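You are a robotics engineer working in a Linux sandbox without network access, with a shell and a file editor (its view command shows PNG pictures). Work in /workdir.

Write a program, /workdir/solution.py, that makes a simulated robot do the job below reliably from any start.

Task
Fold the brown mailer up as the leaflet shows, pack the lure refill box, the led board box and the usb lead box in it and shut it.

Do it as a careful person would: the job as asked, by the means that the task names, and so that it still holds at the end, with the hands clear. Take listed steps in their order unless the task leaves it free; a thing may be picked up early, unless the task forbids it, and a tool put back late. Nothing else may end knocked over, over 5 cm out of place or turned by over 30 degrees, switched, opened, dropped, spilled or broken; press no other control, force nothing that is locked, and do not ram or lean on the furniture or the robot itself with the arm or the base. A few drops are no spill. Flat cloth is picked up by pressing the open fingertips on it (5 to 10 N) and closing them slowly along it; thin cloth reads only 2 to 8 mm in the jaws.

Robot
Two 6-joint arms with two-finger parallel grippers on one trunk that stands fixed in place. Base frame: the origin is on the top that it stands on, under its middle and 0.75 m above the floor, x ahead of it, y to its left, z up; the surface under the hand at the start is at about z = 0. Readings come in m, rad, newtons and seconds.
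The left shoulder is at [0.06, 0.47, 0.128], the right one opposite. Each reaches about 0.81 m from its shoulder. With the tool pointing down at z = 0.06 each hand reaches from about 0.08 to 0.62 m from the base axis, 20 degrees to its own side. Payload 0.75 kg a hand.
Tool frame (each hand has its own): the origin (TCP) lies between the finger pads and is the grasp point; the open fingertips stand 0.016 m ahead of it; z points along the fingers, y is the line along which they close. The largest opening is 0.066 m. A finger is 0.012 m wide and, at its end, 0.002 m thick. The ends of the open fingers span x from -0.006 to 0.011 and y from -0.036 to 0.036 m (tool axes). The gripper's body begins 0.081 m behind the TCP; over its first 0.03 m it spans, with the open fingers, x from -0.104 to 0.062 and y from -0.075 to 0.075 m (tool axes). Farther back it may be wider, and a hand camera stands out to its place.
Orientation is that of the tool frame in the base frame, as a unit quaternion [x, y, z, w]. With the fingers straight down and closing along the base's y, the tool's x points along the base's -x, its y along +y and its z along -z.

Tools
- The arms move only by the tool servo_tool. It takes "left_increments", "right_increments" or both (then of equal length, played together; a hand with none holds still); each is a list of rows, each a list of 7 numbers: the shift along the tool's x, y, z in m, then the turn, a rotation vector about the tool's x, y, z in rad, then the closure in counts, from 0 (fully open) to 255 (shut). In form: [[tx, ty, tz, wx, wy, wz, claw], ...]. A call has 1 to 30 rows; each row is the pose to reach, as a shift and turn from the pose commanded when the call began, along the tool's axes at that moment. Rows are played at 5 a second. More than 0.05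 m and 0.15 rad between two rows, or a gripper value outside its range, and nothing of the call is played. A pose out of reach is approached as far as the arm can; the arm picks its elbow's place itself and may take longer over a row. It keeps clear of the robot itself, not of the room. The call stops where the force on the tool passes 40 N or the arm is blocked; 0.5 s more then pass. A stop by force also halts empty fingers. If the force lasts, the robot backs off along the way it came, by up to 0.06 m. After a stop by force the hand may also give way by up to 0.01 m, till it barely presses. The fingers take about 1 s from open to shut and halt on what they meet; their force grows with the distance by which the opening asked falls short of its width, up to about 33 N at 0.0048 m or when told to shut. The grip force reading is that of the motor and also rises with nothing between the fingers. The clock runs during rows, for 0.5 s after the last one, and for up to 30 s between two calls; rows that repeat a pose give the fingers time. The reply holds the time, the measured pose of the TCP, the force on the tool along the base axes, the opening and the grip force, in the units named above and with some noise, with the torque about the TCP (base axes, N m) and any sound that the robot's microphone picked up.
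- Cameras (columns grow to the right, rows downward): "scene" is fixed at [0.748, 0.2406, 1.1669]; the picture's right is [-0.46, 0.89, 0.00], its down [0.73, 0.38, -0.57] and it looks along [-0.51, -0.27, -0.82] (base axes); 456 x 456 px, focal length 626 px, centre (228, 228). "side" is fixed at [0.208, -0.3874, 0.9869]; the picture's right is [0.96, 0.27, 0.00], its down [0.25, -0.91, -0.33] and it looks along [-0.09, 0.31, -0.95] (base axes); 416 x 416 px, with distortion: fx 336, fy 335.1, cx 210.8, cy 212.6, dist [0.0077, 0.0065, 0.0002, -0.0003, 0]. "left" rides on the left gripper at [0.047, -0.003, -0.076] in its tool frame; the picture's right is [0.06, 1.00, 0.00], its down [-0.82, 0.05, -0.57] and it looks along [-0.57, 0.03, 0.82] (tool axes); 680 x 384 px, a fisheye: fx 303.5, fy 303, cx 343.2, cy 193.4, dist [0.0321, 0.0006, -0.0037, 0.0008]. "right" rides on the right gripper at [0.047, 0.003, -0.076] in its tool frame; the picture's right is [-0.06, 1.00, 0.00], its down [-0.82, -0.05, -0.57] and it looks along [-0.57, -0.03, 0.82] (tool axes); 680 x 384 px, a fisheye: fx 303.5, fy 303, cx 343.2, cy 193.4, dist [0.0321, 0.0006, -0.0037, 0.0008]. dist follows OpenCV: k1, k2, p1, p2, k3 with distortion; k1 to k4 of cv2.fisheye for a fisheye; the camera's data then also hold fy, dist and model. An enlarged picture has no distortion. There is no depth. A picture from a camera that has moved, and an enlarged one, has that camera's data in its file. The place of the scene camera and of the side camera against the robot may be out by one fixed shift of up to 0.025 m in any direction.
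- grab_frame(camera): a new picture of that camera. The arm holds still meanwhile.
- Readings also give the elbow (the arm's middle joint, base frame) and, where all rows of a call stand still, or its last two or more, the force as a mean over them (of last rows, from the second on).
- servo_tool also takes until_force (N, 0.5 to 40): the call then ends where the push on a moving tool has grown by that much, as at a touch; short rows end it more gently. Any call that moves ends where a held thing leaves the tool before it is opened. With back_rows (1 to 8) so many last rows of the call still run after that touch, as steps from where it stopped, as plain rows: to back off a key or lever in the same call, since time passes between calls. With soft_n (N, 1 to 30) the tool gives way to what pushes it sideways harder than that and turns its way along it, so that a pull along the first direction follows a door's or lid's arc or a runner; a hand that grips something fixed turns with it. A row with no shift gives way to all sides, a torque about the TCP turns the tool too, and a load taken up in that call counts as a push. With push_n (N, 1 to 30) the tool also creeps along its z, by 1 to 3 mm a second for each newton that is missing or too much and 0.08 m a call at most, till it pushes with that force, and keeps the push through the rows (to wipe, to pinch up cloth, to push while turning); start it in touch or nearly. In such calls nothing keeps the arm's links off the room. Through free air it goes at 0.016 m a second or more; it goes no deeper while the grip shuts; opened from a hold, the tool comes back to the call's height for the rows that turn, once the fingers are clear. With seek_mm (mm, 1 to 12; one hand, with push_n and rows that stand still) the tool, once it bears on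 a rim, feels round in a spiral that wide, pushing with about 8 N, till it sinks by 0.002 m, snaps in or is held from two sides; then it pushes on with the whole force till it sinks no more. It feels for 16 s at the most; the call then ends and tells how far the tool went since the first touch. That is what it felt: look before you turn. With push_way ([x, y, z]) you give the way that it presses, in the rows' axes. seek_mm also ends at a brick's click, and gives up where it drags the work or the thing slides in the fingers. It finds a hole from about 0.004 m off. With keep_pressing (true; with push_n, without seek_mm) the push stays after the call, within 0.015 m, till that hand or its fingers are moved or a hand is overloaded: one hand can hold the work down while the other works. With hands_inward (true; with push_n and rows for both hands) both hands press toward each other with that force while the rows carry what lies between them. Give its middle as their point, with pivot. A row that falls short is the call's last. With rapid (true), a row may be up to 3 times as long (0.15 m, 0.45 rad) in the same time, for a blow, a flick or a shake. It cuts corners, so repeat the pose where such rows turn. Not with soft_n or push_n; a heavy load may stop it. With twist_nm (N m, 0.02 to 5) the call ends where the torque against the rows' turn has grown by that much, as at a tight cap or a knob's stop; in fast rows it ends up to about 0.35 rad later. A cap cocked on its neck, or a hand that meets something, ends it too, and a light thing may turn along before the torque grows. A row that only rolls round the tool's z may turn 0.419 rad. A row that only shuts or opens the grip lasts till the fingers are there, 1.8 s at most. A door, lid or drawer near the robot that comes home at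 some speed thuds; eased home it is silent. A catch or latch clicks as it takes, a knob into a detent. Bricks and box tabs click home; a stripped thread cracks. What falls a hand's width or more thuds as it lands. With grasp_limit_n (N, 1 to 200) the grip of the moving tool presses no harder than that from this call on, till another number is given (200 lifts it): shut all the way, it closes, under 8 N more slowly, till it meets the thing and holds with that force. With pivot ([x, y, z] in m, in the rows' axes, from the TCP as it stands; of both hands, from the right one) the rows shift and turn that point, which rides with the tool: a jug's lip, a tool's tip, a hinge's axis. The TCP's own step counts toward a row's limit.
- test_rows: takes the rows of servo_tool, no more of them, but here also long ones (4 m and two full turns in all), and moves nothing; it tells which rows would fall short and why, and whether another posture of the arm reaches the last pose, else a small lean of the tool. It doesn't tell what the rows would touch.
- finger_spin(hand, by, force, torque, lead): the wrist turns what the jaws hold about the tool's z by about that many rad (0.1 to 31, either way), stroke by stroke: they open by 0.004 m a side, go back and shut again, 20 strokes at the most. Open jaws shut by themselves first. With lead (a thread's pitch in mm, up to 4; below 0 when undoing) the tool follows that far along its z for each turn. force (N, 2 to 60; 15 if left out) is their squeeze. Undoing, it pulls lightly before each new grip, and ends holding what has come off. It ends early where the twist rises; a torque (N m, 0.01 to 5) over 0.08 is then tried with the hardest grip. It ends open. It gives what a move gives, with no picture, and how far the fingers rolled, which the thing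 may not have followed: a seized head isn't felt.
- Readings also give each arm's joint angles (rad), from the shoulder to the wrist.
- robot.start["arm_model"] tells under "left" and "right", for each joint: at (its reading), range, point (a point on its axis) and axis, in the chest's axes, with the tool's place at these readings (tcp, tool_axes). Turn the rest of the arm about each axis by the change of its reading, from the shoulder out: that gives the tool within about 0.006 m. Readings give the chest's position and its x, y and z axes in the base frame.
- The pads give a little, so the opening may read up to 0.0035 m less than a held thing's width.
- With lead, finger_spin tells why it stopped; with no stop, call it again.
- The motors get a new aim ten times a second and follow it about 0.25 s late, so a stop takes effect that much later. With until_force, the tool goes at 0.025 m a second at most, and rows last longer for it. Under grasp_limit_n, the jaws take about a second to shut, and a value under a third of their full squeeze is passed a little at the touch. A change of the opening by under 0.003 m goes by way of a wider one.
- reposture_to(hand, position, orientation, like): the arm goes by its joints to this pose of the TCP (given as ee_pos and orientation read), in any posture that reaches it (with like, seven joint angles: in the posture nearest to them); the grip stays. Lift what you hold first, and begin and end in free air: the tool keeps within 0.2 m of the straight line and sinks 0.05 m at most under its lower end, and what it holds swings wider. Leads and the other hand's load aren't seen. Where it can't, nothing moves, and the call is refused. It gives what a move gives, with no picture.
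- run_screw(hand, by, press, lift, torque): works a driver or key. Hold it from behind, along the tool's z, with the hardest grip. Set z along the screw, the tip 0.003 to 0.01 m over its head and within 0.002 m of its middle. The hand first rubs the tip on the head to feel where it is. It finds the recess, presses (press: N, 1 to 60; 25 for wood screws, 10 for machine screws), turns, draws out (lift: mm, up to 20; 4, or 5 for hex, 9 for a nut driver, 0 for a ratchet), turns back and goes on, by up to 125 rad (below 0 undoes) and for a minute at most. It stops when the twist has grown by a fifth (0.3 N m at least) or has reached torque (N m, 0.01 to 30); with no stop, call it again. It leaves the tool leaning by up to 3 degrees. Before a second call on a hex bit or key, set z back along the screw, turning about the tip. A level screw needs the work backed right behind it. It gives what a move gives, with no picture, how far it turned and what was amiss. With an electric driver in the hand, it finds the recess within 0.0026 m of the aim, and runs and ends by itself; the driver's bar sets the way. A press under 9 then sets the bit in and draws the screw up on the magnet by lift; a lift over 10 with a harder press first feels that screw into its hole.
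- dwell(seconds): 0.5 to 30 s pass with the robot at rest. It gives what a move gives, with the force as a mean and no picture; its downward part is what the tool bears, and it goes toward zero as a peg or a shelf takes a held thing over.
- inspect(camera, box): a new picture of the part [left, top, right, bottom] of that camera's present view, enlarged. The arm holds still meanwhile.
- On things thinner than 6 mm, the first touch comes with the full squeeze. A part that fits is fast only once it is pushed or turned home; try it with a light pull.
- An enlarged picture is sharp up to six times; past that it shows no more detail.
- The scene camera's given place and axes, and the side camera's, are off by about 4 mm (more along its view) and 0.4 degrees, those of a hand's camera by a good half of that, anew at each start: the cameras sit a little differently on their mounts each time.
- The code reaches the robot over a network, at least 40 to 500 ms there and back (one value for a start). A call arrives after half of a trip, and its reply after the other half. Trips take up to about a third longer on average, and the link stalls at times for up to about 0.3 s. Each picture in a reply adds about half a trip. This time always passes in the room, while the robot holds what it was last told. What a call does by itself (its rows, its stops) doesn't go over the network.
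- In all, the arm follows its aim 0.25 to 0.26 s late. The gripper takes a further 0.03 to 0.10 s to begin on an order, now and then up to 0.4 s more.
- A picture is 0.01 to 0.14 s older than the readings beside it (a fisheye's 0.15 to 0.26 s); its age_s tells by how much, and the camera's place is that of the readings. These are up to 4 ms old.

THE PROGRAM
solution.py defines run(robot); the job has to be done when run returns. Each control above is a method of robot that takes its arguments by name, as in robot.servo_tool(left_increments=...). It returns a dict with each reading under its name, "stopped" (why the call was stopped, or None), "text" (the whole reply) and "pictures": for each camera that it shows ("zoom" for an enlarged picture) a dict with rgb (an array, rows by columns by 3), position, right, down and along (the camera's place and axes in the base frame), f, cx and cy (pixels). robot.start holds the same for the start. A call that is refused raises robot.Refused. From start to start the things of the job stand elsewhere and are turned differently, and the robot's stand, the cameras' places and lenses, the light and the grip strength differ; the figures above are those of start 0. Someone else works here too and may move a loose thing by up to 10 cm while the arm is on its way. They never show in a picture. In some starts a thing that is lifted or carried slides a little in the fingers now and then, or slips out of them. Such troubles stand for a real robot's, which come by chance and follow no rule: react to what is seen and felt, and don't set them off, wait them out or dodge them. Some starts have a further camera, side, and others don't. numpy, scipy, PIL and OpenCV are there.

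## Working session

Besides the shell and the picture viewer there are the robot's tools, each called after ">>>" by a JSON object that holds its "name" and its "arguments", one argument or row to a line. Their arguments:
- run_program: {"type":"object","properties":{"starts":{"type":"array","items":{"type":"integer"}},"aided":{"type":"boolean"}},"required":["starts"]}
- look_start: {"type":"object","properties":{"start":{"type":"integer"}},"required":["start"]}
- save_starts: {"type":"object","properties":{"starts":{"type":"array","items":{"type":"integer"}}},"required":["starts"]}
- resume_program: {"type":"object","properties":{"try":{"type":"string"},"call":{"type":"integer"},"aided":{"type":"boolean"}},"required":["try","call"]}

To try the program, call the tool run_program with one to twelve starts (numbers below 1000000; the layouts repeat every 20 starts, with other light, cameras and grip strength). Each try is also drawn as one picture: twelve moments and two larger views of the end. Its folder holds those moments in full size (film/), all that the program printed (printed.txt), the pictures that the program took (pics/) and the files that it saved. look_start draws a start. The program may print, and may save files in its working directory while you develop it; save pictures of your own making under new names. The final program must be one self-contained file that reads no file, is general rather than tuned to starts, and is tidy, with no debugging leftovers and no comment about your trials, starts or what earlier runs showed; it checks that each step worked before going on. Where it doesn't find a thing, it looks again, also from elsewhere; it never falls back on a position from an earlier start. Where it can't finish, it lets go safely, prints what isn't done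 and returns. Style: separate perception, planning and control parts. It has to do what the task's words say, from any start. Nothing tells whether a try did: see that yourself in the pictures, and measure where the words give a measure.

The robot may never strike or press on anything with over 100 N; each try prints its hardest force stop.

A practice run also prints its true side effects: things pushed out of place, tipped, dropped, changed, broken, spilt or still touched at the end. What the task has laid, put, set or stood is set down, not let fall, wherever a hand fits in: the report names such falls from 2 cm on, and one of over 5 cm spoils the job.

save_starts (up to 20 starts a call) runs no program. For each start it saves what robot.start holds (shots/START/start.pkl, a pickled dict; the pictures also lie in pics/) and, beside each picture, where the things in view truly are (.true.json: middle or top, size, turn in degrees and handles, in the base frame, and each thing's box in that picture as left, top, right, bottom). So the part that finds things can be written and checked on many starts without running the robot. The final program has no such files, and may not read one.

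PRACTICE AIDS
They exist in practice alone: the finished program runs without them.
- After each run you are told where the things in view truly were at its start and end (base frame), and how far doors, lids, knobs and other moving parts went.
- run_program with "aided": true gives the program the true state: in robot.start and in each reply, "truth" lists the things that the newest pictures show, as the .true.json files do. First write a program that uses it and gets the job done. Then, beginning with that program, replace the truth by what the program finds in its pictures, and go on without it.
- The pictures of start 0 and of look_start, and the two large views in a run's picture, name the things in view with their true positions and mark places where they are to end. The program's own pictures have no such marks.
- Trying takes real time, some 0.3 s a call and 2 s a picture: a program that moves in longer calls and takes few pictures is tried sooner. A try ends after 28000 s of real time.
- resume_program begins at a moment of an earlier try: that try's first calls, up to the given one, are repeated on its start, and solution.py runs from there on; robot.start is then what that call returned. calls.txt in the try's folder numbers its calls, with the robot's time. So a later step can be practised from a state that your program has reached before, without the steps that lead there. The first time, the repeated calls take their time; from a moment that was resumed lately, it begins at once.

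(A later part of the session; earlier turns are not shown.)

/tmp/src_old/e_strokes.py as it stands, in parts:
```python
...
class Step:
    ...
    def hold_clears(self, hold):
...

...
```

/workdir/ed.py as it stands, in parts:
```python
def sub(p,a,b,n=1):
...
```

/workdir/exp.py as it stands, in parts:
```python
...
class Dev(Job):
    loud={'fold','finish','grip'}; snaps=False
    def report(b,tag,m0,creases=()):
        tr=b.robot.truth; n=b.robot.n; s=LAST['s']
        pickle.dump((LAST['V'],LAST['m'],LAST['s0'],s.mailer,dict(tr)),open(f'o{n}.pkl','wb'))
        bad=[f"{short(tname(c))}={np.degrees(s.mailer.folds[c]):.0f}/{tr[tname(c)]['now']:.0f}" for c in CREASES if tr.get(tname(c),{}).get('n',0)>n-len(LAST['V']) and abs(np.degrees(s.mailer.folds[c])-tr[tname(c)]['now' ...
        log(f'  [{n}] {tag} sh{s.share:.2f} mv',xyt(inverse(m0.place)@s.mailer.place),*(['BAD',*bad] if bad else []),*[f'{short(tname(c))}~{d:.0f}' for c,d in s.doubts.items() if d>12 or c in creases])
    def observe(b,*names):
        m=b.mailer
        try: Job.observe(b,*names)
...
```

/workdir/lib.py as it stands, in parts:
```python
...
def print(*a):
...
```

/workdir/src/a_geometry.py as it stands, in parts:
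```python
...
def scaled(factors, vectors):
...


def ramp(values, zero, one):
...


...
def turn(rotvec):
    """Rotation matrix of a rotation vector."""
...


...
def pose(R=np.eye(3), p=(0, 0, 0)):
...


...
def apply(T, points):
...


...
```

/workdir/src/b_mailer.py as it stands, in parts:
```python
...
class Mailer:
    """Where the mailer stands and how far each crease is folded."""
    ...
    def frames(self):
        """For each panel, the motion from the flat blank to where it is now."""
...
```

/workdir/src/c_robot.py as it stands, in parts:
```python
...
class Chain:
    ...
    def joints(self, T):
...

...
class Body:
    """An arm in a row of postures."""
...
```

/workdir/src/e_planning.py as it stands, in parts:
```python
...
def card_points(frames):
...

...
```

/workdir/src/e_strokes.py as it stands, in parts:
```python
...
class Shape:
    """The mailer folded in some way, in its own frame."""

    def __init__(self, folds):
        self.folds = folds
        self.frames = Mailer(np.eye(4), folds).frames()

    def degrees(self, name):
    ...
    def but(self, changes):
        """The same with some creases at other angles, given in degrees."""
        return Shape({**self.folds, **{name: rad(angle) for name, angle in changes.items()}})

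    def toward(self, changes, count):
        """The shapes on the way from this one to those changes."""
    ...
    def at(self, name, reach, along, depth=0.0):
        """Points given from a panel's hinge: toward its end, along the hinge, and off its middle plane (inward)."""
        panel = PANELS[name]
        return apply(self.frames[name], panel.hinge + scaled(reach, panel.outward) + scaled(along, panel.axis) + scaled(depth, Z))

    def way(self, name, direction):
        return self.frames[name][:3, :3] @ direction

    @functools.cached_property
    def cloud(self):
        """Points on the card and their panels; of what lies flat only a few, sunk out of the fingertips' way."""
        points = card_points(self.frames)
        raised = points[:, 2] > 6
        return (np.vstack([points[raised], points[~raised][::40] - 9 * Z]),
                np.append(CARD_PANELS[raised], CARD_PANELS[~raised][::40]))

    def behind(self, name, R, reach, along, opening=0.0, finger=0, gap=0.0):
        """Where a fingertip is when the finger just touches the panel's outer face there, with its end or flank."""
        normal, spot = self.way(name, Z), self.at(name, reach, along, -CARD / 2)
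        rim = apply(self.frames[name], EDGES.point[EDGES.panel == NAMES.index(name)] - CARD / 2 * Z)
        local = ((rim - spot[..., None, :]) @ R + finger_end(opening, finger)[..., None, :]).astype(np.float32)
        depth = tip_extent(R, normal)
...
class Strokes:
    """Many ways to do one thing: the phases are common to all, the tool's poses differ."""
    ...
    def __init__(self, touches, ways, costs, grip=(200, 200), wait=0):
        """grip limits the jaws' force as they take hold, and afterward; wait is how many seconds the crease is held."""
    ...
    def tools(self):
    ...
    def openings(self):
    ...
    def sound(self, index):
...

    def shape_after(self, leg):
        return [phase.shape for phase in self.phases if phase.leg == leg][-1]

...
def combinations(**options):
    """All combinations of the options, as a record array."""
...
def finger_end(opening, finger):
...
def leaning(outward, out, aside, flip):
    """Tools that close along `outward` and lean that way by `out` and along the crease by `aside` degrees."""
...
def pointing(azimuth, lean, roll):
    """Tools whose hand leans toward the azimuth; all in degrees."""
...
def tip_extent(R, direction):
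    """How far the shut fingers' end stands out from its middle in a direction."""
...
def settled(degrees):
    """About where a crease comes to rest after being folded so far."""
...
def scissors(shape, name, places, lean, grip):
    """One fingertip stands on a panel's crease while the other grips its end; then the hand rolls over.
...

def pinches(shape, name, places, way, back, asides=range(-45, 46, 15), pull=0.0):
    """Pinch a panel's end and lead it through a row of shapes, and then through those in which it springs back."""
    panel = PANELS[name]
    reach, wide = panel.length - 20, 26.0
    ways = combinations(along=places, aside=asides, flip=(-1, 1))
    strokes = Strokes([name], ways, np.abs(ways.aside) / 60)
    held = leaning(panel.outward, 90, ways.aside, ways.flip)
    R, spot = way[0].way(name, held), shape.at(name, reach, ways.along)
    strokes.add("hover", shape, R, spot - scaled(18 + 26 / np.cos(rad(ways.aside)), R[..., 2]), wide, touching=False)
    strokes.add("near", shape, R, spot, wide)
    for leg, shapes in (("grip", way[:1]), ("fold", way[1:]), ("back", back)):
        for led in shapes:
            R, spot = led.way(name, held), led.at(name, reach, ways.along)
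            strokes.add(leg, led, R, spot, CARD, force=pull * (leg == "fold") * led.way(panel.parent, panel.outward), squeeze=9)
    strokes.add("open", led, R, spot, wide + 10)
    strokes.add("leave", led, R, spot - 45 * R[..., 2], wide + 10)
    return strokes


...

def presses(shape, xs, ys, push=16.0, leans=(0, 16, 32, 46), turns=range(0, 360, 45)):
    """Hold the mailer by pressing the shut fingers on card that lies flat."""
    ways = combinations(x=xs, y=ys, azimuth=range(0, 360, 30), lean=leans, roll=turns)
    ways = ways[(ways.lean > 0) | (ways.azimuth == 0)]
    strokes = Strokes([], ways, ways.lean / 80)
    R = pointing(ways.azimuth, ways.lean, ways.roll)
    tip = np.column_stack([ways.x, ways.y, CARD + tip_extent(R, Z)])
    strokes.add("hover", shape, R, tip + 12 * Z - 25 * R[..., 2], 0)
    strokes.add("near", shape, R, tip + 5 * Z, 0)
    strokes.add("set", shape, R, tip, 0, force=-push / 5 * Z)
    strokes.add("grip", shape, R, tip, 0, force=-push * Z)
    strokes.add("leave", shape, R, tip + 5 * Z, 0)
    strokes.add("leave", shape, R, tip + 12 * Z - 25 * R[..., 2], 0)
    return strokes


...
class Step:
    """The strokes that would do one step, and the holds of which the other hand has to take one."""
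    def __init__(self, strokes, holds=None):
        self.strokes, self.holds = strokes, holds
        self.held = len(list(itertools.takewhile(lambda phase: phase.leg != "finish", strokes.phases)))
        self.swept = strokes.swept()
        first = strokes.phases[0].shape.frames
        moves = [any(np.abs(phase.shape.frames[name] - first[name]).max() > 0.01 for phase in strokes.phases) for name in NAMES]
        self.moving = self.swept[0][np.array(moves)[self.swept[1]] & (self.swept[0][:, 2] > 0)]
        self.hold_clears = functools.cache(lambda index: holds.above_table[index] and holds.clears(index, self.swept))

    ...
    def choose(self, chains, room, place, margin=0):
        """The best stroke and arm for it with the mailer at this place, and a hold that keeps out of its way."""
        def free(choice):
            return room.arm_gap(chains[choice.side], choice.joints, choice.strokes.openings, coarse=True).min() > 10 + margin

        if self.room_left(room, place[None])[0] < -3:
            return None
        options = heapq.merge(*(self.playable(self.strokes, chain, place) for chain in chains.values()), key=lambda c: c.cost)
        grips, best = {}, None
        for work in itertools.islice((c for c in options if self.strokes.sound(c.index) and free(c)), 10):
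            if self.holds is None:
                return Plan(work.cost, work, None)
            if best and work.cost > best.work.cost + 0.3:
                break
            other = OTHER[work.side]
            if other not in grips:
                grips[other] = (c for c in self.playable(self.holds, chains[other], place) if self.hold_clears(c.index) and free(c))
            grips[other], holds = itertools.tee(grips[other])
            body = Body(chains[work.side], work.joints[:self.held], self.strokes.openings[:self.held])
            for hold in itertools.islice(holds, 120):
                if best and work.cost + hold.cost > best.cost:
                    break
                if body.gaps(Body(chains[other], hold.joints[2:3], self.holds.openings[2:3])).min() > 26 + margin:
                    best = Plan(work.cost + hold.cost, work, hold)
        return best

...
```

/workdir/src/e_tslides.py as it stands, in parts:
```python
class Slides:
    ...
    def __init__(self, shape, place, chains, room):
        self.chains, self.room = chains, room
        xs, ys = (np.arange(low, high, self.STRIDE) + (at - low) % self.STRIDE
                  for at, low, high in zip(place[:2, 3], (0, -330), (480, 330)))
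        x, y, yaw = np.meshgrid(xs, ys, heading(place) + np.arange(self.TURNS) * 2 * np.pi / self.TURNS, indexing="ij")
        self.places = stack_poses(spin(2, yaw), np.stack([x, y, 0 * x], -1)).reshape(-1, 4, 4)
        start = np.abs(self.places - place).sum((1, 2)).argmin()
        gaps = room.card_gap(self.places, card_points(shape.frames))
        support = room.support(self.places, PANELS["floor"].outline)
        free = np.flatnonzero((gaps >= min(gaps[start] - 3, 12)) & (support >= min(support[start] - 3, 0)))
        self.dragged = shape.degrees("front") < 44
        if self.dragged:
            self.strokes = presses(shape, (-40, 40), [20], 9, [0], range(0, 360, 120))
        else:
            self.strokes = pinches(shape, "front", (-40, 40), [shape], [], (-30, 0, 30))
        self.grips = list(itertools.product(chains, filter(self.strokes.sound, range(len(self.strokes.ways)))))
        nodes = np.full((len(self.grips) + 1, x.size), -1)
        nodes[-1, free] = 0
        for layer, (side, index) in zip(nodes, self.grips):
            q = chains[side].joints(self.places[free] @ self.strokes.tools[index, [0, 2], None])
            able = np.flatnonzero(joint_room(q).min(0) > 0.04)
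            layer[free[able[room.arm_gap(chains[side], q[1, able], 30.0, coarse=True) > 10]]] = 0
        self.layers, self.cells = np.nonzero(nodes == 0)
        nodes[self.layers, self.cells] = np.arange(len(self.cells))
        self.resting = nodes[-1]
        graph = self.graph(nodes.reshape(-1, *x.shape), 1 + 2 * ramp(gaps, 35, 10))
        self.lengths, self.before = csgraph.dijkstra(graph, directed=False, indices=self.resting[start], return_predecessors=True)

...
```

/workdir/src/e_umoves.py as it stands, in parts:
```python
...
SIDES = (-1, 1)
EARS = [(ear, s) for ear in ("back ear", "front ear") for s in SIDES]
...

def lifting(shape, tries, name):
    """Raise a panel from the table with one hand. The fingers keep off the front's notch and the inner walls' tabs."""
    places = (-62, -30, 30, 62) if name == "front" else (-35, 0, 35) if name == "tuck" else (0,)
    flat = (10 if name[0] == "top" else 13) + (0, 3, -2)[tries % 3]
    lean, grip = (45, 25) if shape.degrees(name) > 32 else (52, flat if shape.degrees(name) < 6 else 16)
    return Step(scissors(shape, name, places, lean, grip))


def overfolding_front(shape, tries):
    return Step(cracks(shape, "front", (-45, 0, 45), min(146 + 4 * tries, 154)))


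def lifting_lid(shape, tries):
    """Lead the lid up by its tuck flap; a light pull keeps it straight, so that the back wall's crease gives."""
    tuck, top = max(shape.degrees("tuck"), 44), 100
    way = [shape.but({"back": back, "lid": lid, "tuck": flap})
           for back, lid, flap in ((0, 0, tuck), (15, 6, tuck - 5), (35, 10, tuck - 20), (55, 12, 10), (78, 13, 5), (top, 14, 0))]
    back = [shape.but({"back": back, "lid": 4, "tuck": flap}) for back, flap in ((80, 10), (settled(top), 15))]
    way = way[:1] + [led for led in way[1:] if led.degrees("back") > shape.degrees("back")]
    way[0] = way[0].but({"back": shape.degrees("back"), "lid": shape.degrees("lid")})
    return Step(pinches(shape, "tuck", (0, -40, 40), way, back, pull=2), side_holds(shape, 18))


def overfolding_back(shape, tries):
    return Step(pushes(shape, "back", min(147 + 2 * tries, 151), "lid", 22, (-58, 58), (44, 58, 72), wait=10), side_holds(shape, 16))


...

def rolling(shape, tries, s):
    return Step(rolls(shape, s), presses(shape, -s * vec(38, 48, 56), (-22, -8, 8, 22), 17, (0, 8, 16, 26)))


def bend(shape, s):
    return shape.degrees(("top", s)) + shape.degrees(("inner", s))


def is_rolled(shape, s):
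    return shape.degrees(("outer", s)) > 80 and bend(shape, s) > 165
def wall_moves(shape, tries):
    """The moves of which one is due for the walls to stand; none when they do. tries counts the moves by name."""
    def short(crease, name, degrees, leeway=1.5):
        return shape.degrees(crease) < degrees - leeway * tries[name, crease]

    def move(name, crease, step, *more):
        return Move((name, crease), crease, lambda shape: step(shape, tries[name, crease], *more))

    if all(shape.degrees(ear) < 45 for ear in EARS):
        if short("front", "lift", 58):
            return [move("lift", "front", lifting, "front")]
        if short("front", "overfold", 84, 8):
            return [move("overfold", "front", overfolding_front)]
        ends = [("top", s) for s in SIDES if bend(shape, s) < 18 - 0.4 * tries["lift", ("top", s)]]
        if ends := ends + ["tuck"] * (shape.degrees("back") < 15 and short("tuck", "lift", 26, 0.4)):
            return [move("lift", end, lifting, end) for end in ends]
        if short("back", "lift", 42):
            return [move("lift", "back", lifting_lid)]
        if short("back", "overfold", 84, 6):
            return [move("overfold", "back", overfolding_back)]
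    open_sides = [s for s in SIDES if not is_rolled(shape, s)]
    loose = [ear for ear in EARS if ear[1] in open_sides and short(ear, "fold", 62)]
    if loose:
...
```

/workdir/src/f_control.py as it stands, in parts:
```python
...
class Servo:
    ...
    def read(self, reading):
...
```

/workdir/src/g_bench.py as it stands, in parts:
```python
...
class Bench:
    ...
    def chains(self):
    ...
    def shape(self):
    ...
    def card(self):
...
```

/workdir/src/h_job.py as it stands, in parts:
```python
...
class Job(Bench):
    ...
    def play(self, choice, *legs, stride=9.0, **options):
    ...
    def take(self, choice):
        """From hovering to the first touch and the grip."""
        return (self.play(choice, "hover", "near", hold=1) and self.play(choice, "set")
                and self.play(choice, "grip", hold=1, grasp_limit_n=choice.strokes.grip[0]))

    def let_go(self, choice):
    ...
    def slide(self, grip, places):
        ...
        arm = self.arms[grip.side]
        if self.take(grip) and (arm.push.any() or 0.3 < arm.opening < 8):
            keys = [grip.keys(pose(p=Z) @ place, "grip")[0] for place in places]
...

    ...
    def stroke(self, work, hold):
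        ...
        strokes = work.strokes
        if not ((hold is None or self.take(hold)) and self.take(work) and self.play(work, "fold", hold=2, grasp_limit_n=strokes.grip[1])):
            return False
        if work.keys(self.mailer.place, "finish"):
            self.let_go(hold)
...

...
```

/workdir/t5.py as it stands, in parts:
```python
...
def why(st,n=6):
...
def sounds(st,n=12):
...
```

View /workdir/my/g.png

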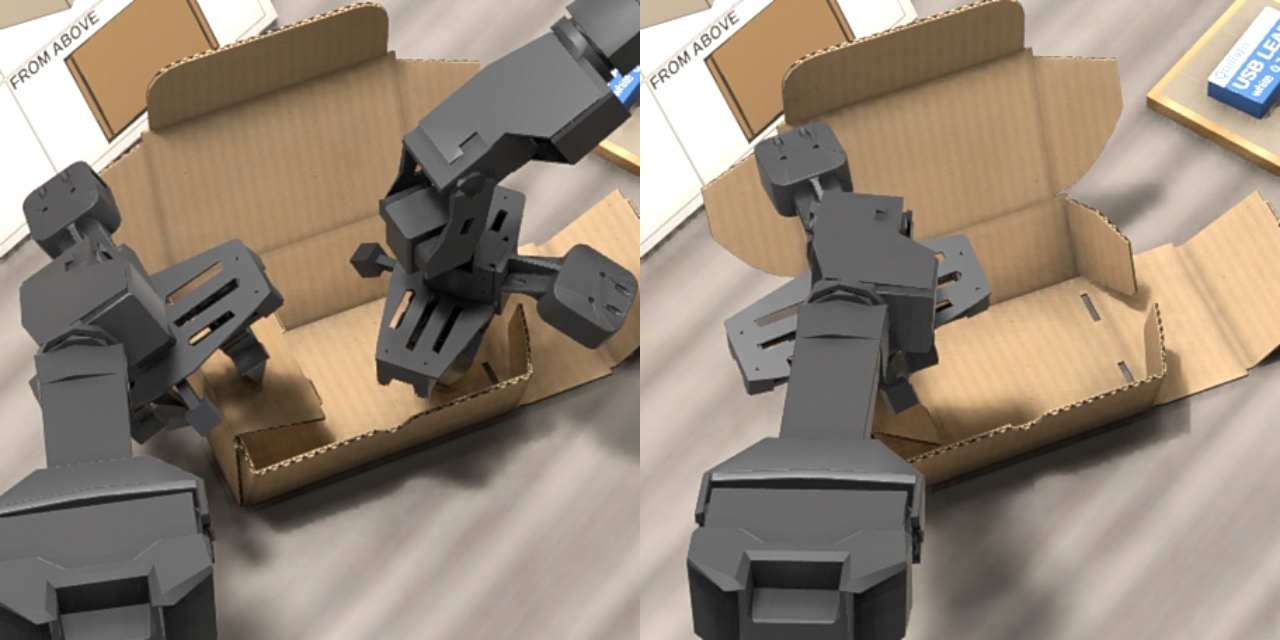

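```bash
cd /workdir
grep -E "^==|snap" runs/034_start4/out.txt | head -14 | cut -c1-150; cat mock.py t5.py; cat dev.py
```

```text
== cal call 2 t=5 cpu=1 |  | [269, -150, 2] 112 t0
    snap 10 |  | [251, -158, 2] 112 t0
==  call 13 t=31 cpu=3 |  | [250, -157, 2] 112 t0
    snap 20 | FW=4 | [231, -165, 3] 111 t1
== FW=4 call 23 t=55 cpu=4 | FW=5 | [231, -164, 2] 111 t0
    snap 30 | FW=54 | [215, -171, 2] 112 t0
== FW=24 call 33 t=74 cpu=5 | FW=25 | [215, -171, 2] 112 t0
    snap 40 | FW=81 | [209, -173, 2] 111 t0
== FW=40 call 43 t=91 cpu=6 | FW=41 | [207, -173, 2] 112 t0
    snap 50 | FW=129 | [205, -174, 2] 111 t0
== FW=69 call 53 t=112 cpu=7 | FW=70 | [202, -173, 2] 111 t0
    snap 59 | FW=139 LFE=-4 RFE=-4 | [200, -176, 2] 111 t0
== FW=84 call 63 t=142 cpu=8 | FW=84 | [196, -175, 2] 111 t0
    snap 70 | FW=84 LIW=49 | [190, -162, 2] 111 t0
"""offline: plan the whole job on ideal kinematics.  python3 mock.py 0 1 2"""
from exp import *
import exp,harness,sys
exp.log=harness.log=dev.print=log=builtins.print
ROOMS={**pickle.load(open('my/rooms0.pkl','rb')),**pickle.load(open('my/rooms1.pkl','rb'))}
class FakeDriver(Driver):
    def __init__(s,robot):
        Driver.__init__(s,robot); s.t=0
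    def play(s,side,rows,free=False,**o):
        a=s.arms[side]; c=a.commands(rows); s.t+=.2*len(c)+.8; a.command=c[-1][1]
        if joint_room(np.array([r.q for r in rows])).min()<-.15: log('   OUT OF RANGE',side)
        a.aim=a.read_q=rows[-1].q; a.grip,a.push,a.squeeze=rows[-1][1:]; a.opening=a.grip; return True
class R:
    n=0
    def __init__(s,k): s.start=pickle.load(open(f'shots/{k}/start.pkl','rb'))
    def dwell(s,seconds): pass
class Mock(Job):
    def __init__(b,k):
        Job.__init__(b,R(k)); b.driver=FakeDriver(b.robot); b.arms=b.driver.arms; T=truth_of(k); b.T=T
        b.mailer=b.seen=Mailer(tpose(T['brown mailer'])); b.room=Room(b.mailer.place,tpose(T['spares board']) if 'spares board' in T else ROOMS[k][0],ROOMS[k][1],b.first_hands); b.slid=0; b.costs=[]
        for s in SHOULDERS: b.driver.swing(s,[b.parked(s)],OPEN)
    def glance(b,*a): b.seen=b.mailer; b.driver.t+=1; return True
    def observe(b,*a): b.park(*SHOULDERS); b.seen=b.mailer
    def prepare(b,moves):
        t=time.process_time(); mv,p=Job.prepare(b,moves); b.costs.append(round(p.cost,1))
        if V: log(' plan',mv.name,round(p.cost,2),*[notes(c) for c in p[1:] if c],f'{time.process_time()-t:.0f}s t={b.driver.t:.0f}')
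        return mv,p
    def slide(b,grip,places):
        b.slid+=1
        if V: log(' slide',notes(grip),xyt(places[0]),'->',xyt(places[-1]),len(places))
        Job.slide(b,grip,places)
    def travel(b,goals,*a):
        t=time.process_time(); r=Job.travel(b,goals,*a)
        if not r and V: log('  no travel',list(goals),a,round(time.process_time()-t))
        return r
V=os.environ.get('V')
def save(b,f):
    r=b.robot; b.robot=b.driver.robot=None; fs=b.firsts; b.firsts=None; pickle.dump(b.__dict__,open(f,'wb')); b.robot=b.driver.robot=r; b.firsts=fs
def load(k,tag):
    b=Mock(k); r,fs=b.robot,b.firsts; b.__dict__.update(pickle.load(open(f'my/m{k}{tag}.pkl','rb'))); b.robot=b.driver.robot=r; b.firsts=fs; return b
if __name__=='__main__':
  import mock
  for k in map(int,sys.argv[1:]):
    b=mock.Mock(k); t=time.process_time(); r='ok'
    try: b.work_off(wall_moves)
    except Trouble as e: r='TROUBLE '+str(e)+' | '+believed(b.mailer)
    save(b,f'my/m{k}.pkl')
    log(k,r,xyt(b.mailer.place),'slides',b.slid,f'sim {b.driver.t:.0f} cpu {time.process_time()-t:.0f}',*b.costs,flush=True)
from mock import *
def why(st,n=6):
  C=Counter()
  for i in range(0,len(st.ways),1+len(st.ways)//150):
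    for k,(T,ph) in enumerate(zip(st.tools[i],st.phases)):
        pts,pan=ph.shape.cloud; g=hand_distances(T,ph.opening,pts)
        if ph.touching: g[:4,st.touches[pan]]=np.inf
        lo=hand_lows(T[None],ph.opening)[0]
        if lo[4:].min()<8 or lo.min()<-2.5: C[f'{k}{ph.leg} table']+=1
        for x in {f"{k}{ph.leg} {'ffffPPcm'[j]} {NAMES[pan[g[j].argmin()]]}" for j in range(8) if g[j].min()<st.MARGINS[j]}: C[x]+=1
  print('  why',C.most_common(n))
def sounds(st,n=12):
  I=[i for i in np.argsort(st.costs) if st.sound(i)]; print('  sound',len(I),'of',len(st.ways),st.ways.dtype.names,[tuple(float(v) for v in st.ways[i]) for i in I[:n]])
def diag(b,st):
  P=b.mailer.place; print('  room',st.room_left(b.room,P[None]),end='')
  for side,c in b.chains.items():
    W=[w for w in st.playable(st.strokes,c,P) if st.strokes.sound(w.index)]; Wf=[w for w in W if b.room.arm_gap(c,w.joints,w.strokes.openings,True).min()>10]
    print('  ',side,'work',len(W),len(Wf),[(float(round(w.cost,2)),notes(w)) for w in Wf[:1]],end=' ')
    if st.holds is not None:
      o=b.chains[OTHER[side]]; H=[h for h in st.playable(st.holds,o,P) if st.hold_clears(h.index)]; print('holds',len(H),end=' ')
      if Wf and H:
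        body=Body(c,Wf[0].joints[:st.held],st.strokes.openings[:st.held]); g=[body.gaps(Body(o,h.joints[2:3],st.holds.openings[2:3])) for h in H]; i=np.argmax([x.min() for x in g]); print('best',notes(H[i]),g[i].round(0),end='')
  print()
def topview(b,size=420):
    im=np.full((size,size,3),255,np.uint8); k=size/1300
    def px(p): p=np.atleast_2d(p); return np.column_stack([(650-p[:,1])*k,(850-p[:,0])*k]).astype(np.int32)
    cv2.polylines(im,[px(b.room.table.outline)],True,(200,200,200),1)
    for n,T in b.mailer.frames().items(): cv2.polylines(im,[px(apply(T,np.column_stack([PANELS[n].outline,0*PANELS[n].outline[:,0]])))],True,(0,0,255) if n=='front' else (30,90,150),1)
    c=vec((-1,-1,0),(-1,1,0),(1,1,0),(1,-1,0))/2
    cv2.polylines(im,[px(apply(b.room.board,c*BOARD_SIZE)),px(apply(b.room.leaflet,c*LEAFLET_SIZE))],True,(0,120,0),1)
    for p,r in((SHOULDERS['left'],PLATE_RADIUS),(SHOULDERS['right'],PLATE_RADIUS),(SHOULDERS['left'],BASE_RADIUS),(SHOULDERS['right'],BASE_RADIUS),(0*X,FOOT_RADIUS)): cv2.circle(im,tuple(px(p)[0].tolist()),int(r*k),(0,0,0),1)
    return im
import glob,os,pickle,json,sys
for _f in sorted(glob.glob('/workdir/src/*.py')): exec(compile(open(_f).read(),_f,'exec'))
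np.set_printoptions(precision=2,suppress=True,linewidth=200)
def sheet(ims,out='/workdir/my/g.png',n=2,H=None):
    H=H or max(i.shape[0] for i in ims)
    ims=[cv2.resize(i,(int(i.shape[1]*H/i.shape[0]),H),interpolation=cv2.INTER_AREA) if i.shape[0]!=H else i for i in ims]
    rows=[np.hstack(ims[i:i+n]) for i in range(0,len(ims),n)]; W=max(r.shape[1] for r in rows)
    cv2.imwrite(out,np.vstack([np.pad(r,((0,0),(0,W-r.shape[1]),(0,0))) for r in rows]))
def overlay(v,m,k=1,text=''):
    im=cv2.resize(v.rgb[:,:,::-1].astype(np.uint8),None,fx=k,fy=k,interpolation=cv2.INTER_CUBIC)
    us=cv2.resize(v.usable,None,fx=k,fy=k,interpolation=cv2.INTER_NEAREST)==0; im[us,0]=np.minimum(im[us,0],195)+60
    for u in outline_in(v,m.frames())[2]: cv2.circle(im,tuple((((u+.5)*k-.5)*8).astype(int)),9,(0,0,255),-1,cv2.LINE_AA,3)
    cv2.putText(im,text,(4,16),0,0.5,(0,255,255),1)
    return im
def truth_of(s):
    D={}
    for c in('scene','side','left','right'):
        T=json.load(open(f'/workdir/shots/{s}/pics/000_{c}.true.json'))
        for t in (T if isinstance(T,list) else T['things']): D[t['name']]=t
    return D
def tpose(t): return planar(1000*t['centre'][0],1000*t['centre'][1],rad(t['yaw']))
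def xyt(T): return vec(T[0,3],T[1,3],np.degrees(heading(T))).round(1)
def wire(im,v,T,pts,col,k=1):
    P=apply(T,pts); P=np.concatenate([np.linspace(a,b,8) for a,b in zip(P,np.roll(P,-1,0))])
    cv2.polylines(im,[(((v.project(P)+.5)*k-.5)*8).clip(-2e4,2e4).astype(np.int32)],True,col,1,cv2.LINE_AA,3)
```

```bash
cd /workdir; cat ed.py; cp -r src my/src034; cat > /tmp/e1.py <<'E'
import sys; sys.path.insert(0,'/workdir')
from ed import *
F='src/e_strokes.py'
sub(F,'''    def __init__(self, folds):
        self.folds = folds
        self.frames = Mailer(np.eye(4), folds).frames()
''','''    def __init__(self, folds, place=np.eye(4)):
        self.folds, self.place = folds, place
        self.frames = Mailer(place, folds).frames()
''')
sub(F,'''for name, angle in changes.items()}})

    def toward''','''for name, angle in changes.items()}}, self.place)

    def rocked(self, s, degrees):
        """The same tilted so that side s goes up, with its lowest point just off the table."""
        tilt = pose(turn(-s * rad(degrees) * Y))
        return Shape(self.folds, pose(p=(5 - apply(tilt, card_points(self.frames))[:, 2].min()) * Z) @ tilt)

    def toward''')
s=open(F).read()
a=s.index('def pinches('); b=s.index('def presses(')
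s=s[:a]+'''def pinches(shape, name, places, course, asides=range(-45, 46, 15), depth=20):
    """Pinch a panel's end and lead it through a course of legs, shapes and forces."""
    panel = PANELS[name]
    reach, wide = panel.length - depth, 26.0
    ways = combinations(along=places, aside=asides, flip=(-1, 1))
    strokes = Strokes([name], ways, np.abs(ways.aside) / 60)
    held = leaning(panel.outward, 90, ways.aside, ways.flip)
    R, spot = shape.way(name, held), shape.at(name, reach, ways.along)
    strokes.add("hover", shape, R, spot - scaled(depth - 2 + 26 / np.cos(rad(ways.aside)), R[..., 2]), wide, touching=False)
    strokes.add("near", shape, R, spot, wide)
    for leg, led, force in [("grip", shape, NO_FORCE), *course]:
        R, spot = led.way(name, held), led.at(name, reach, ways.along)
        strokes.add(leg, led, R, spot, CARD, force=force, squeeze=9)
    strokes.add("open", led, R, spot, wide + 10)
    strokes.add("leave", led, R, spot - 45 * R[..., 2], wide + 10)
    return strokes


def slip_under(strokes, shape, R, tip, outward):
    """The phases in which the shut fingers come down beside flat card, and go in under it once it is rocked up."""
    strokes.add("hover", shape, R, tip + 40 * outward + 20 * Z, 0, touching=False)
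    strokes.add("near", shape, R, tip + 32 * outward, 0, touching=False)


def pushes(shape, crease, angle, name, reach, places, leans, wait=0, lifted=None):
    """Fold a crease to an angle by pushing on the named panel from behind with the shut fingers.

    Where that panel lies flat, lifted is the shape in which it rests on the fingers at first.
    """
    first = lifted or shape
    start, hinge = first.degrees(crease), shape.way(crease, PANELS[crease].axis)
    way, after = first.toward({crease: angle}, 7), shape.but({crease: max(settled(angle - 8 * bool(lifted)), start)})
    ways = combinations(azimuth=range(0, 360, 15), lean=leans, roll=range(0, 360, 45), follow=(0, 0.25, 0.5), along=places)

    def turned(pushed):
        follow = Rotation.from_rotvec(scaled(ways.follow * rad(pushed.degrees(crease) - start), hinge)).as_matrix()
        return follow @ pointing(ways.azimuth, ways.lean, ways.roll)

    fingers = np.array([turned(pushed)[..., 2] for pushed in way])
    facing = np.array([z @ pushed.way(name, Z) for z, pushed in zip(fingers, way)])
    outward = shape.way(name, PANELS[name].outward)
    apt = (facing[-1] > -0.05) & (fingers[0] @ outward < -0.6) if lifted else facing.min(0) > -0.3
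    apt &= fingers.max(0)[:, 2] < -0.2
    ways, facing = ways[apt], facing[[-1] if lifted else [0, -1]][:, apt]
    strokes = Strokes([name], ways, ways.lean / 200 + ways.follow / 4 + 0.5 * ramp(facing, 0.3, -0.3).sum(0), wait=wait)

    def tips(pushed, gap=0.0):
        return turned(pushed), pushed.behind(name, turned(pushed), reach, ways.along, gap=gap)

    def add(leg, pushed, gap=0.0, back=0.0):
        R, tip = tips(pushed, gap)
        strokes.add(leg, pushed, R, tip - back * R[..., 2], 0, touching=not gap)

    if lifted:
        slip_under(strokes, shape, *tips(lifted), outward)
        add("near", lifted)
    else:
        add("hover", shape, 9, 35)
        add("near", shape, 9)
    for pushed in way[1:]:
        add("fold", pushed)
    for pushed in way[-2::-1]:
        if pushed.folds[crease] > after.folds[crease]:
            add("back", pushed)
    add("back", after, 12)
    add("leave", after, 14, 35)
    return strokes


def rolls(shape, s, lifted=None):
    """Raise a side wall and roll its inner wall in: one finger pushes the inner wall round, the other backs the outer.

    The push comes close to the inner wall's root, so that the top strip's crease gives first and the strip caps the ears.
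    """
    outer, top, inner, ears = ("outer", s), ("top", s), ("inner", s), [("front ear", s), ("back ear", s)]
    first = lifted or shape
    start, bent = first.degrees(outer), first.degrees(top) + first.degrees(inner)
    ways = combinations(along=(-24, -12, 0, 12, 24), aside=(-30, -20, -10, 0, 10, 20, 30), flip=(-1, 1))
    strokes = Strokes([outer, top, inner, *ears], ways, np.abs(ways.aside) / 50 + np.abs(ways.along) / 100)

    def tips(raised, rolled, lean, reach, gap=0.0):
        strip = np.interp(rolled, (bent, max(bent + 1, 102)), (first.degrees(top), 90))
        now = shape.but({outer: raised, top: strip, inner: rolled - strip, **dict.fromkeys(ears if raised > 80 else (), 90)})
        R = leaning(s * X, lean, ways.aside, ways.flip)
        tip, outward = now.behind(inner, R, reach, ways.along, gap=gap), now.way(inner, s * X)
        return now, R, tip + scaled(np.maximum(tip_extent(R, Z) + 4 - tip[:, 2], 0) / max(outward[2], 0.3), outward)

    def add(leg, raised, rolled, lean, reach, opening=None, gap=0.0, back=0.0):
        now, R, tip = tips(raised, rolled, lean, reach, gap)
        if opening is None:
            opening = min((OUTER_X + 2.5 - np.median(s * tip[:, 0])) / np.cos(rad(lean)), OPEN)
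        strokes.add(leg, now, R, tip - back * R[..., 2], opening, -ways.flip, touching=not gap)
        return now, R

    reach = np.interp(start + bent, (35, 70), (42, 34))
    if lifted:
        slip_under(strokes, shape, *tips(start, bent, 46, reach)[1:], s * X)
        add("near", start, bent, 46, reach, 0)
    else:
        add("hover", start, bent, 46, reach, 0, gap=4, back=30)
        add("near", start, bent, 46, reach, 0, gap=4)
    for raised, opening in zip(np.linspace(start, 90, 6)[1:], (0, 0, 15, 40, 55)):
        add("fold", raised, bent + 6, 48 - raised / 12, 40 - raised / 5.5, opening)
    for rolled, opening in zip(np.linspace(bent + 6, max(bent + 12, 98), 4)[1:], (55, 50, None)):
        add("fold", 90, rolled, 42 - rolled / 12, 24, opening)
    add("fold", 90, 112, 24, 28)
    add("finish", 90, 130, 15, 36)
    add("finish", 90, 148, 6, 42)
    done, R = add("finish", 90, 165, 0, 44)
    done = done.but({top: 90, inner: 90})
    middle = done.at(outer, 21, ways.along, (TOP_X - INNER_X) / -2)
    strokes.add("finish", done, R, middle, 10, squeeze=10)
    strokes.add("open", done, R, middle, 30)
    strokes.add("open", done, R, middle + 14 * s * X + 6 * Z, OPEN)
    strokes.add("leave", done, R, middle + 14 * s * X + 62 * Z, OPEN)
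    return strokes


'''+s[b:]
open(F,'w').write(s)
sub(F,'''    def shape_after(self, leg):''','''    @functools.cached_property
    def holding(self):
        """The phase in which a holding hand stays while the other works."""
        return [max(i for i, phase in enumerate(self.phases) if phase.leg in ("grip", "down"))]

    def shape_after(self, leg):''')
sub(F,'''        self.hold_clears =''','''        if holds and any(phase.leg == "rock" for phase in holds.phases):
            points = holds.shape_after("rock").cloud[0]
            self.moving = np.vstack([self.moving, points[points[:, 2] > 0]])
        self.hold_clears =''')
sub(F,"Body(chains[other], hold.joints[2:3], self.holds.openings[2:3])","Body(chains[other], hold.joints[self.holds.holding], self.holds.openings[self.holds.holding])")
sub('src/e_tslides.py','pinches(shape, "front", (-40, 40), [shape], [], (-30, 0, 30))','pinches(shape, "front", (-40, 40), [], (-30, 0, 30))')
F='src/e_umoves.py'
s=open(F).read()
a=s.index('def lifting('); b=s.index('def overfolding_front(')
s=s[:a]+'''def front_holds(shape, places, wall, rocked=None):
    """Holds by the front wall, which is led to an angle. The mailer may first be rocked to let a finger in under it."""
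    course = [("rock", rocked, NO_FORCE), ("down", shape, NO_FORCE)] if rocked else []
    return pinches(shape, "front", places, course + [("down", shape.but({"front": wall}), -8 * Z)], range(-48, 49, 12))


def lifting_front(shape, tries):
    """The fingers keep off the front wall's notch."""
    start = shape.degrees("front")
    lean, grip = (45, 25) if start > 32 else (52, (13, 16, 11)[tries % 3] if start < 6 else 16)
    return Step(scissors(shape, "front", (-62, -30, 30, 62), lean, grip))


'''+s[b:]
a=s.index('def lifting_lid('); b=s.index('def overfolding_back(')
s=s[:a]+'''def lifting_lid(shape, tries, s):
    """Raise back wall and lid together by a wing's far corner, where the back wall's crease is the first to give."""
    wing, flat = ("wing", s), shape.degrees("back") < 15
    strokes = pushes(shape, "back", 106 + 3 * tries, wing, 36, [-s * 190], (46, 52), lifted=shape.but({"back": 18}) if flat else None)
    return Step(strokes, front_holds(shape, (-60, -30, 30, 60), shape.degrees("front") - 5, shape.rocked(s, 12) if flat else None))


'''+s[b:]
a=s.index('def rolling('); b=s.index('def bend(')
s=s[:a]+'''def rolling(shape, tries, s):
    inner, places = ("inner", s), s * vec(30, 45, 60)
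    if shape.at(inner, PANELS[inner].length, 0)[2] > 32:
        return Step(rolls(shape, s), front_holds(shape, places, 90))
    lifted = shape.but({("outer", s): 14, ("top", s): 6, inner: 6})
    return Step(rolls(shape, s, lifted), front_holds(shape, places, 90, shape.rocked(s, 11 if is_rolled(shape, -s) else 8.5)))


'''+s[b:]
a=s.index('            return [move("lift", "front"'); b=s.index('        if short("back", "overfold"')
s=s[:a]+'''            return [move("lift", "front", lifting_front)]
        if short("front", "overfold", 84, 8):
            return [move("overfold", "front", overfolding_front)]
        if short("back", "lift", 40):
            return [move("lift", "back", lifting_lid, s) for s in SIDES]
'''+s[b:]
open(F,'w').write(s)
F='src/h_job.py'
sub(F,'''        """From hovering to the first touch and the grip."""
        return (self.play(choice, "hover", "near", hold=1) and self.play(choice, "set")
                and self.play(choice, "grip", hold=1, grasp_limit_n=choice.strokes.grip[0]))
''','''        """From hovering to the first touch and the grip; a pinch has to feel the card."""
        arm = self.arms[choice.side]
        return (self.play(choice, "hover", "near", hold=1) and self.play(choice, "set")
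                and self.play(choice, "grip", hold=1, grasp_limit_n=choice.strokes.grip[0])
                and (arm.grip != CARD or 0.3 < arm.opening < 8))
''')
sub(F,"if self.take(grip) and (arm.push.any() or 0.3 < arm.opening < 8):","if self.take(grip):")
sub(F,'''        if not ((hold is None or self.take(hold)) and self.take(work) and self.play(work, "fold", hold=2, grasp_limit_n=strokes.grip[1])):
            return False
''','''        if hold and not self.take(hold):
            return False
        taken = (not hold or self.play(hold, "rock", stride=6, hold=2)) and self.take(work)
        held = not hold or self.play(hold, "down", stride=6)
        if not (taken and held and self.play(work, "fold", hold=2, grasp_limit_n=strokes.grip[1])):
            return False
''')
sub('exp.py',"loud={'fold','finish','grip'}","loud={'fold','finish','grip','rock','down'}")
sub('t5.py',"Body(o,h.joints[2:3],st.holds.openings[2:3])","Body(o,h.joints[st.holds.holding],st.holds.openings[st.holds.holding])")
E
python3 /tmp/e1.py; cat > t6.py <<'E'
from t5 import *
sh=Shape(Mailer(np.eye(4)).folds).but({'front':82})
for s in (1,):
  st=lifting_lid(sh,0,s); why(st.strokes); sounds(st.strokes,6); why(st.holds); sounds(st.holds,4); print(sum(st.hold_clears(i) for i in range(len(st.holds.ways))))
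  i=[i for i in np.argsort(st.strokes.costs) if st.strokes.sound(i)][0]
  for T,p in zip(st.strokes.tools[i],st.strokes.phases): print(p.leg,apply(T,TIP*Z).round(0),end='; ')
  print(sh.rocked(s,12).at(('wing',s),54,-s*190))
sh=sh.but({'front':77,'back':75,**dict.fromkeys(EARS,66)})
for shp in (sh,sh.but({('outer',-1):90,('top',-1):90,('inner',-1):90,'front':88,'back':88,('front ear',-1):90,('back ear',-1):90})):
  st=rolling(shp,0,1); why(st.strokes); sounds(st.strokes,4); why(st.holds); print([tuple(map(float,st.holds.ways[i])) for i in range(len(st.holds.ways)) if st.hold_clears(i)][:8],sum(st.hold_clears(i) for i in range(len(st.holds.ways))))
  i=[i for i in np.argsort(st.strokes.costs) if st.strokes.sound(i)][0]
  for T,p in zip(st.strokes.tools[i],st.strokes.phases): print(p.leg,apply(T,finger_end(p.opening,-st.strokes.ways.flip[i])).round(0)[[0,2]],round(p.opening),end='; ')
  print(st.holds.shape_after('rock').at(('inner',1),60,0),st.holds.shape_after('grip').at('front',43,st.holds.ways.along[0]))
E
timeout 300 python3 t6.py
```

```text
def sub(p,a,b,n=1):
    s=open(p).read(); assert a in s,(p,a); open(p,'w').write(s.replace(a,b) if n==0 else s.replace(a,b,n))
def between(p,a,b,new):
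    s=open(p).read(); i=s.index(a); j=s.index(b,i) if b else len(s); open(p,'w').write(s[:i]+new+s[j:])
  why [('1near table', 78), ('2near table', 78), ('0hover table', 18), ('3fold table', 1)]
  sound 34 of 112 ('azimuth', 'lean', 'roll', 'follow', 'along') [(15.0, 46.0, 90.0, 0.0, -190.0), (15.0, 46.0, 270.0, 0.0, -190.0), (30.0, 46.0, 90.0, 0.0, -190.0), (30.0, 46.0, 315.0, 0.0, -190.0), (30.0, 46.0, 270.0, 0.0, -190.0), (30.0, 46.0, 135.0, 0.0, -190.0)]
  why [('1near c front', 8), ('2grip c front', 8), ('3rock c front', 8), ('4down c front', 8), ('5down c front', 8), ('6open c front', 8)]
  sound 44 of 72 ('along', 'aside', 'flip') [(60.0, 0.0, 1.0), (60.0, 0.0, -1.0), (30.0, 0.0, 1.0), (30.0, 0.0, -1.0)]
5
hover [158. 198.  24.]; near [150. 198.   4.]; near [118. 198.   4.]; fold [118. 191.  42.]; fold [118. 171.  79.]; fold [118. 140. 109.]; fold [118. 104. 128.]; fold [118.  66. 135.]; fold [118.  28. 132.]; back [118.  66. 135.]; back [118. 104. 128.]; back [118. 140. 109.]; back [118. 171.  84.]; leave [142. 179. 107.]; [132.72 190.    79.79]
  why [("17open m ('wing', 1)", 20), ("12finish m ('wing', 1)", 19), ("11fold m ('wing', 1)", 18), ("10fold m ('wing', 1)", 17), ("9fold m ('wing', 1)", 16), ('14finish m lid', 16)]
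  sound 26 of 70 ('along', 'aside', 'flip') [(0.0, 0.0, 1.0), (12.0, 0.0, 1.0), (0.0, 10.0, 1.0), (24.0, 0.0, 1.0)]
  why [("2grip f ('front ear', -1)", 8), ("3rock f ('front ear', -1)", 8), ("4down f ('front ear', -1)", 8), ("5down f ('front ear', -1)", 8), ("1near f ('front ear', -1)", 7), ('1near c front', 6)]
[(45.0, -12.0, 1.0), (60.0, -12.0, 1.0), (30.0, 0.0, -1.0), (30.0, 0.0, 1.0), (45.0, 0.0, -1.0), (45.0, 0.0, 1.0), (60.0, 0.0, -1.0), (60.0, 0.0, 1.0)] 24
hover [247.  40.] 0; near [239.  20.] 0; near [207.  20.] 0; fold [186.  54.] 0; fold [162.  77.] 0; fold [137.  90.] 15; fold [112.  96.] 40; fold [87. 95.] 55; fold [74. 88.] 55; fold [65. 78.] 50; fold [62. 65.] 40; fold [59. 57.] 40; finish [57. 44.] 41; finish [61. 31.] 35; finish [67. 24.] 31; finish [85. 22.] 10; open [75. 22.] 30; open [71. 28.] 66; leave [71. 84.] 66; [220.53   0.    71.06] [-30.   -66.17  43.4 ]
  why [('18leave P tuck', 25), ("10fold P ('wing', 1)", 22), ("17open c ('wing', 1)", 20), ("9fold P ('wing', 1)", 19), ("9fold c ('wing', 1)", 19), ("10fold c ('wing', 1)", 19)]
  sound 10 of 70 ('along', 'aside', 'flip') [(12.0, 0.0, 1.0), (0.0, 10.0, 1.0), (24.0, 0.0, 1.0), (12.0, 10.0, 1.0)]
  why [("3rock f ('top', -1)", 10), ("1near f ('inner', -1)", 9), ("2grip f ('front ear', -1)", 8), ("3rock f ('front ear', -1)", 8), ("4down f ('front ear', -1)", 8), ("5down f ('outer', -1)", 8)]
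[(45.0, -12.0, 1.0), (60.0, -12.0, 1.0), (30.0, 0.0, -1.0), (30.0, 0.0, 1.0), (45.0, 0.0, -1.0), (45.0, 0.0, 1.0), (60.0, 0.0, -1.0), (60.0, 0.0, 1.0)] 18
hover [247.  40.] 0; near [239.  20.] 0; near [207.  20.] 0; fold [186.  54.] 0; fold [162.  77.] 0; fold [137.  90.] 15; fold [112.  96.] 40; fold [87. 95.] 55; fold [74. 88.] 55; fold [65. 78.] 50; fold [62. 65.] 40; fold [59. 57.] 40; finish [57. 44.] 41; finish [61. 31.] 35; finish [67. 24.] 31; finish [85. 22.] 10; open [75. 22.] 30; open [71. 28.] 66; leave [71. 84.] 66; [218.81   0.    65.39] [-30.   -58.    44.47]
```

```bash
cd /workdir; python3 - <<'E'
from ed import *
F='src/e_umoves.py'
sub(F,'106 + 3 * tries','103 + 3 * tries'); sub(F,'shape.but({"back": 18})','shape.but({"back": 20})'); sub(F,'shape.degrees("front") - 5','shape.degrees("front") - 14')
E
(V=1 timeout 400 python3 mock.py 8 > /tmp/m8.txt 2>&1 &) ; V=1 timeout 400 python3 mock.py 4 | cut -c1-170; sleep 5; cut -c1-170 /tmp/m8.txt
```

```text
 plan ('lift', 'front') 0.34 R:alo=-62,asi=0,fli=-1 1s t=6
 plan ('lift', 'front') 0.4 R:alo=-62,asi=0,fli=-1 0s t=24
 plan ('lift', 'front') 0.4 R:alo=-30,asi=-16,fli=-1 0s t=41
 plan ('overfold', 'front') 0.4 R:alo=-45,asi=-16,fli=-1 0s t=61
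 slide R:alo=40,asi=0,fli=1 [ 269. -150.  112.] -> [ 269. -130.  152.] 5
 plan ('lift', 'back') 0.66 R:azi=165,lea=46,rol=90,fol=0,alo=190 L:alo=-60,asi=-12,fli=-1 2s t=97
 slide R:alo=40,asi=0,fli=1 [ 269. -130.  152.] -> [ 189.  -90. -148.] 7
 plan ('overfold', 'back') 1.04 R:azi=105,lea=72,rol=135,fol=0.25,alo=-58 L:x=-158,y=0,azi=210,lea=48,rol=225 7s t=156
 slide R:alo=40,asi=0,fli=1 [ 189.  -90. -148.] -> [ 229. -130.  152.] 7
 plan ('fold', ('back ear', -1)) 0.39 R:azi=150,lea=50,rol=270,fol=0.5,alo=95.5 L:x=120,y=-25,azi=0,lea=0,rol=180 4s t=211
 plan ('fold', ('front ear', -1)) 0.38 R:azi=195,lea=26,rol=315,fol=0,alo=-80.5 L:x=120,y=-25,azi=0,lea=0,rol=180 1s t=240
 slide R:alo=40,asi=0,fli=-1 [ 229. -130.  152.] -> [ 209. -110.   62.] 10
 plan ('fold', ('back ear', 1)) 0.63 L:azi=0,lea=50,rol=45,fol=0.25,alo=-95.5 R:x=-60,y=-25,azi=0,lea=0,rol=270 4s t=287
 plan ('fold', ('front ear', 1)) 0.46 L:azi=0,lea=26,rol=0,fol=0,alo=80.5 R:x=-60,y=-25,azi=0,lea=0,rol=270 0s t=315
 slide R:alo=40,asi=0,fli=-1 [ 209. -110.   62.] -> [269. -70. 112.] 6
 plan ('roll', ('inner', -1)) 1.0 R:alo=-12,asi=0,fli=-1 L:alo=-45,asi=-24,fli=1 3s t=358
 slide R:alo=40,asi=0,fli=-1 [269. -70. 112.] -> [289.  50. -38.] 16
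 plan ('roll', ('inner', 1)) 0.85 R:alo=12,asi=20,fli=-1 L:alo=60,asi=12,fli=1 3s t=418
4 ok [289.  50. -38.] slides 6 sim 461 cpu 33 0.3 0.4 0.4 0.4 0.7 1.0 0.4 0.4 0.6 0.5 1.0 0.9
 plan ('lift', 'front') 0.21 R:alo=62,asi=0,fli=1 1s t=6
 plan ('lift', 'front') 0.26 R:alo=62,asi=0,fli=1 0s t=24
 plan ('lift', 'front') 0.62 L:alo=30,asi=16,fli=1 0s t=40
 plan ('overfold', 'front') 0.0 R:alo=0,asi=0,fli=1 0s t=67
 slide L:alo=40,asi=0,fli=1 [ 206.  -16. -109.] -> [346. 184. 121.] 14
 plan ('lift', 'back') 0.67 R:azi=165,lea=52,rol=90,fol=0,alo=190 L:alo=-60,asi=-12,fli=-1 4s t=116
 slide L:alo=40,asi=0,fli=1 [346. 184. 121.] -> [286. 104. 171.] 6
 plan ('overfold', 'back') 0.86 R:azi=105,lea=72,rol=135,fol=0,alo=-58 L:x=145,y=0,azi=0,lea=36,rol=315 8s t=175
 slide L:alo=40,asi=0,fli=1 [286. 104. 171.] -> [226.  24. 131.] 5
 plan ('fold', ('back ear', -1)) 0.47 R:azi=165,lea=58,rol=180,fol=0.25,alo=95.5 L:x=60,y=-25,azi=0,lea=0,rol=270 5s t=235
 plan ('fold', ('front ear', -1)) 0.46 R:azi=180,lea=26,rol=180,fol=0,alo=-80.5 L:x=120,y=-25,azi=0,lea=0,rol=270 1s t=261
 slide L:alo=-40,asi=0,fli=1 [226.  24. 131.] -> [326.  64.  51.] 9
 plan ('fold', ('back ear', 1)) 0.39 L:azi=30,lea=50,rol=270,fol=0.5,alo=-95.5 R:x=-60,y=-25,azi=0,lea=0,rol=270 4s t=304
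 plan ('fold', ('front ear', 1)) 0.7 L:azi=15,lea=12,rol=270,fol=0,alo=80.5 R:x=-120,y=-25,azi=150,lea=16,rol=135 0s t=332
 plan ('roll', ('inner', 1)) 1.3 L:alo=12,asi=0,fli=1 R:alo=45,asi=24,fli=-1 0s t=357
 slide L:alo=-40,asi=0,fli=1 [326.  64.  51.] -> [326. 104.  91.] 5
 plan ('roll', ('inner', -1)) 0.59 R:alo=-12,asi=0,fli=-1 L:alo=-60,asi=0,fli=-1 4s t=411
8 ok [326. 104.  91.] slides 5 sim 454 cpu 33 0.2 0.3 0.6 0.0 0.7 0.9 0.5 0.5 0.4 0.7 1.3 0.6
```

```bash
cd /workdir; cat > t6.py <<'E'
from t5 import *
for a in (38,42,45,50,60):
  sh=Shape(Mailer(np.eye(4)).folds).but({'front':80,'back':a})
  st=overfolding_back(sh,0); print(a,len(st.strokes.ways)); why(st.strokes); sounds(st.strokes,3)
E
timeout 300 python3 t6.py
```

```text
38 1456
  why [('1near P tuck', 90), ('2fold P tuck', 86), ('0hover P tuck', 83), ('1near f lid', 82), ('1near table', 75), ("2fold f ('wing', -1)", 63)]
  sound 0 of 1456 ('azimuth', 'lean', 'roll', 'follow', 'along') []
42 1456
  why [('1near P tuck', 87), ('2fold P tuck', 80), ('0hover P tuck', 79), ('1near f lid', 76), ("2fold f ('wing', -1)", 58), ('1near table', 57)]
  sound 0 of 1456 ('azimuth', 'lean', 'roll', 'follow', 'along') []
45 1552
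  why [('1near P tuck', 83), ('2fold P tuck', 76), ('1near f lid', 68), ('0hover P tuck', 67), ('0hover f lid', 49), ('1near m tuck', 49)]
  sound 0 of 1552 ('azimuth', 'lean', 'roll', 'follow', 'along') []
50 1584
  why [('1near P tuck', 81), ('1near f lid', 68), ('0hover P tuck', 66), ('2fold P tuck', 65), ('0hover f lid', 42), ('1near m tuck', 42)]
  sound 20 of 1584 ('azimuth', 'lean', 'roll', 'follow', 'along') [(135.0, 72.0, 90.0, 0.0, -58.0), (135.0, 72.0, 135.0, 0.0, -58.0), (60.0, 72.0, 225.0, 0.0, 58.0)]
60 1776
  why [('1near P tuck', 63), ('2fold P tuck', 55), ('0hover P tuck', 51), ('1near f lid', 48), ("2fold f ('wing', -1)", 44), ("1near f ('wing', -1)", 37)]
  sound 150 of 1776 ('azimuth', 'lean', 'roll', 'follow', 'along') [(120.0, 58.0, 45.0, 0.0, -58.0), (60.0, 58.0, 315.0, 0.0, 58.0), (135.0, 58.0, 135.0, 0.0, -58.0)]
```

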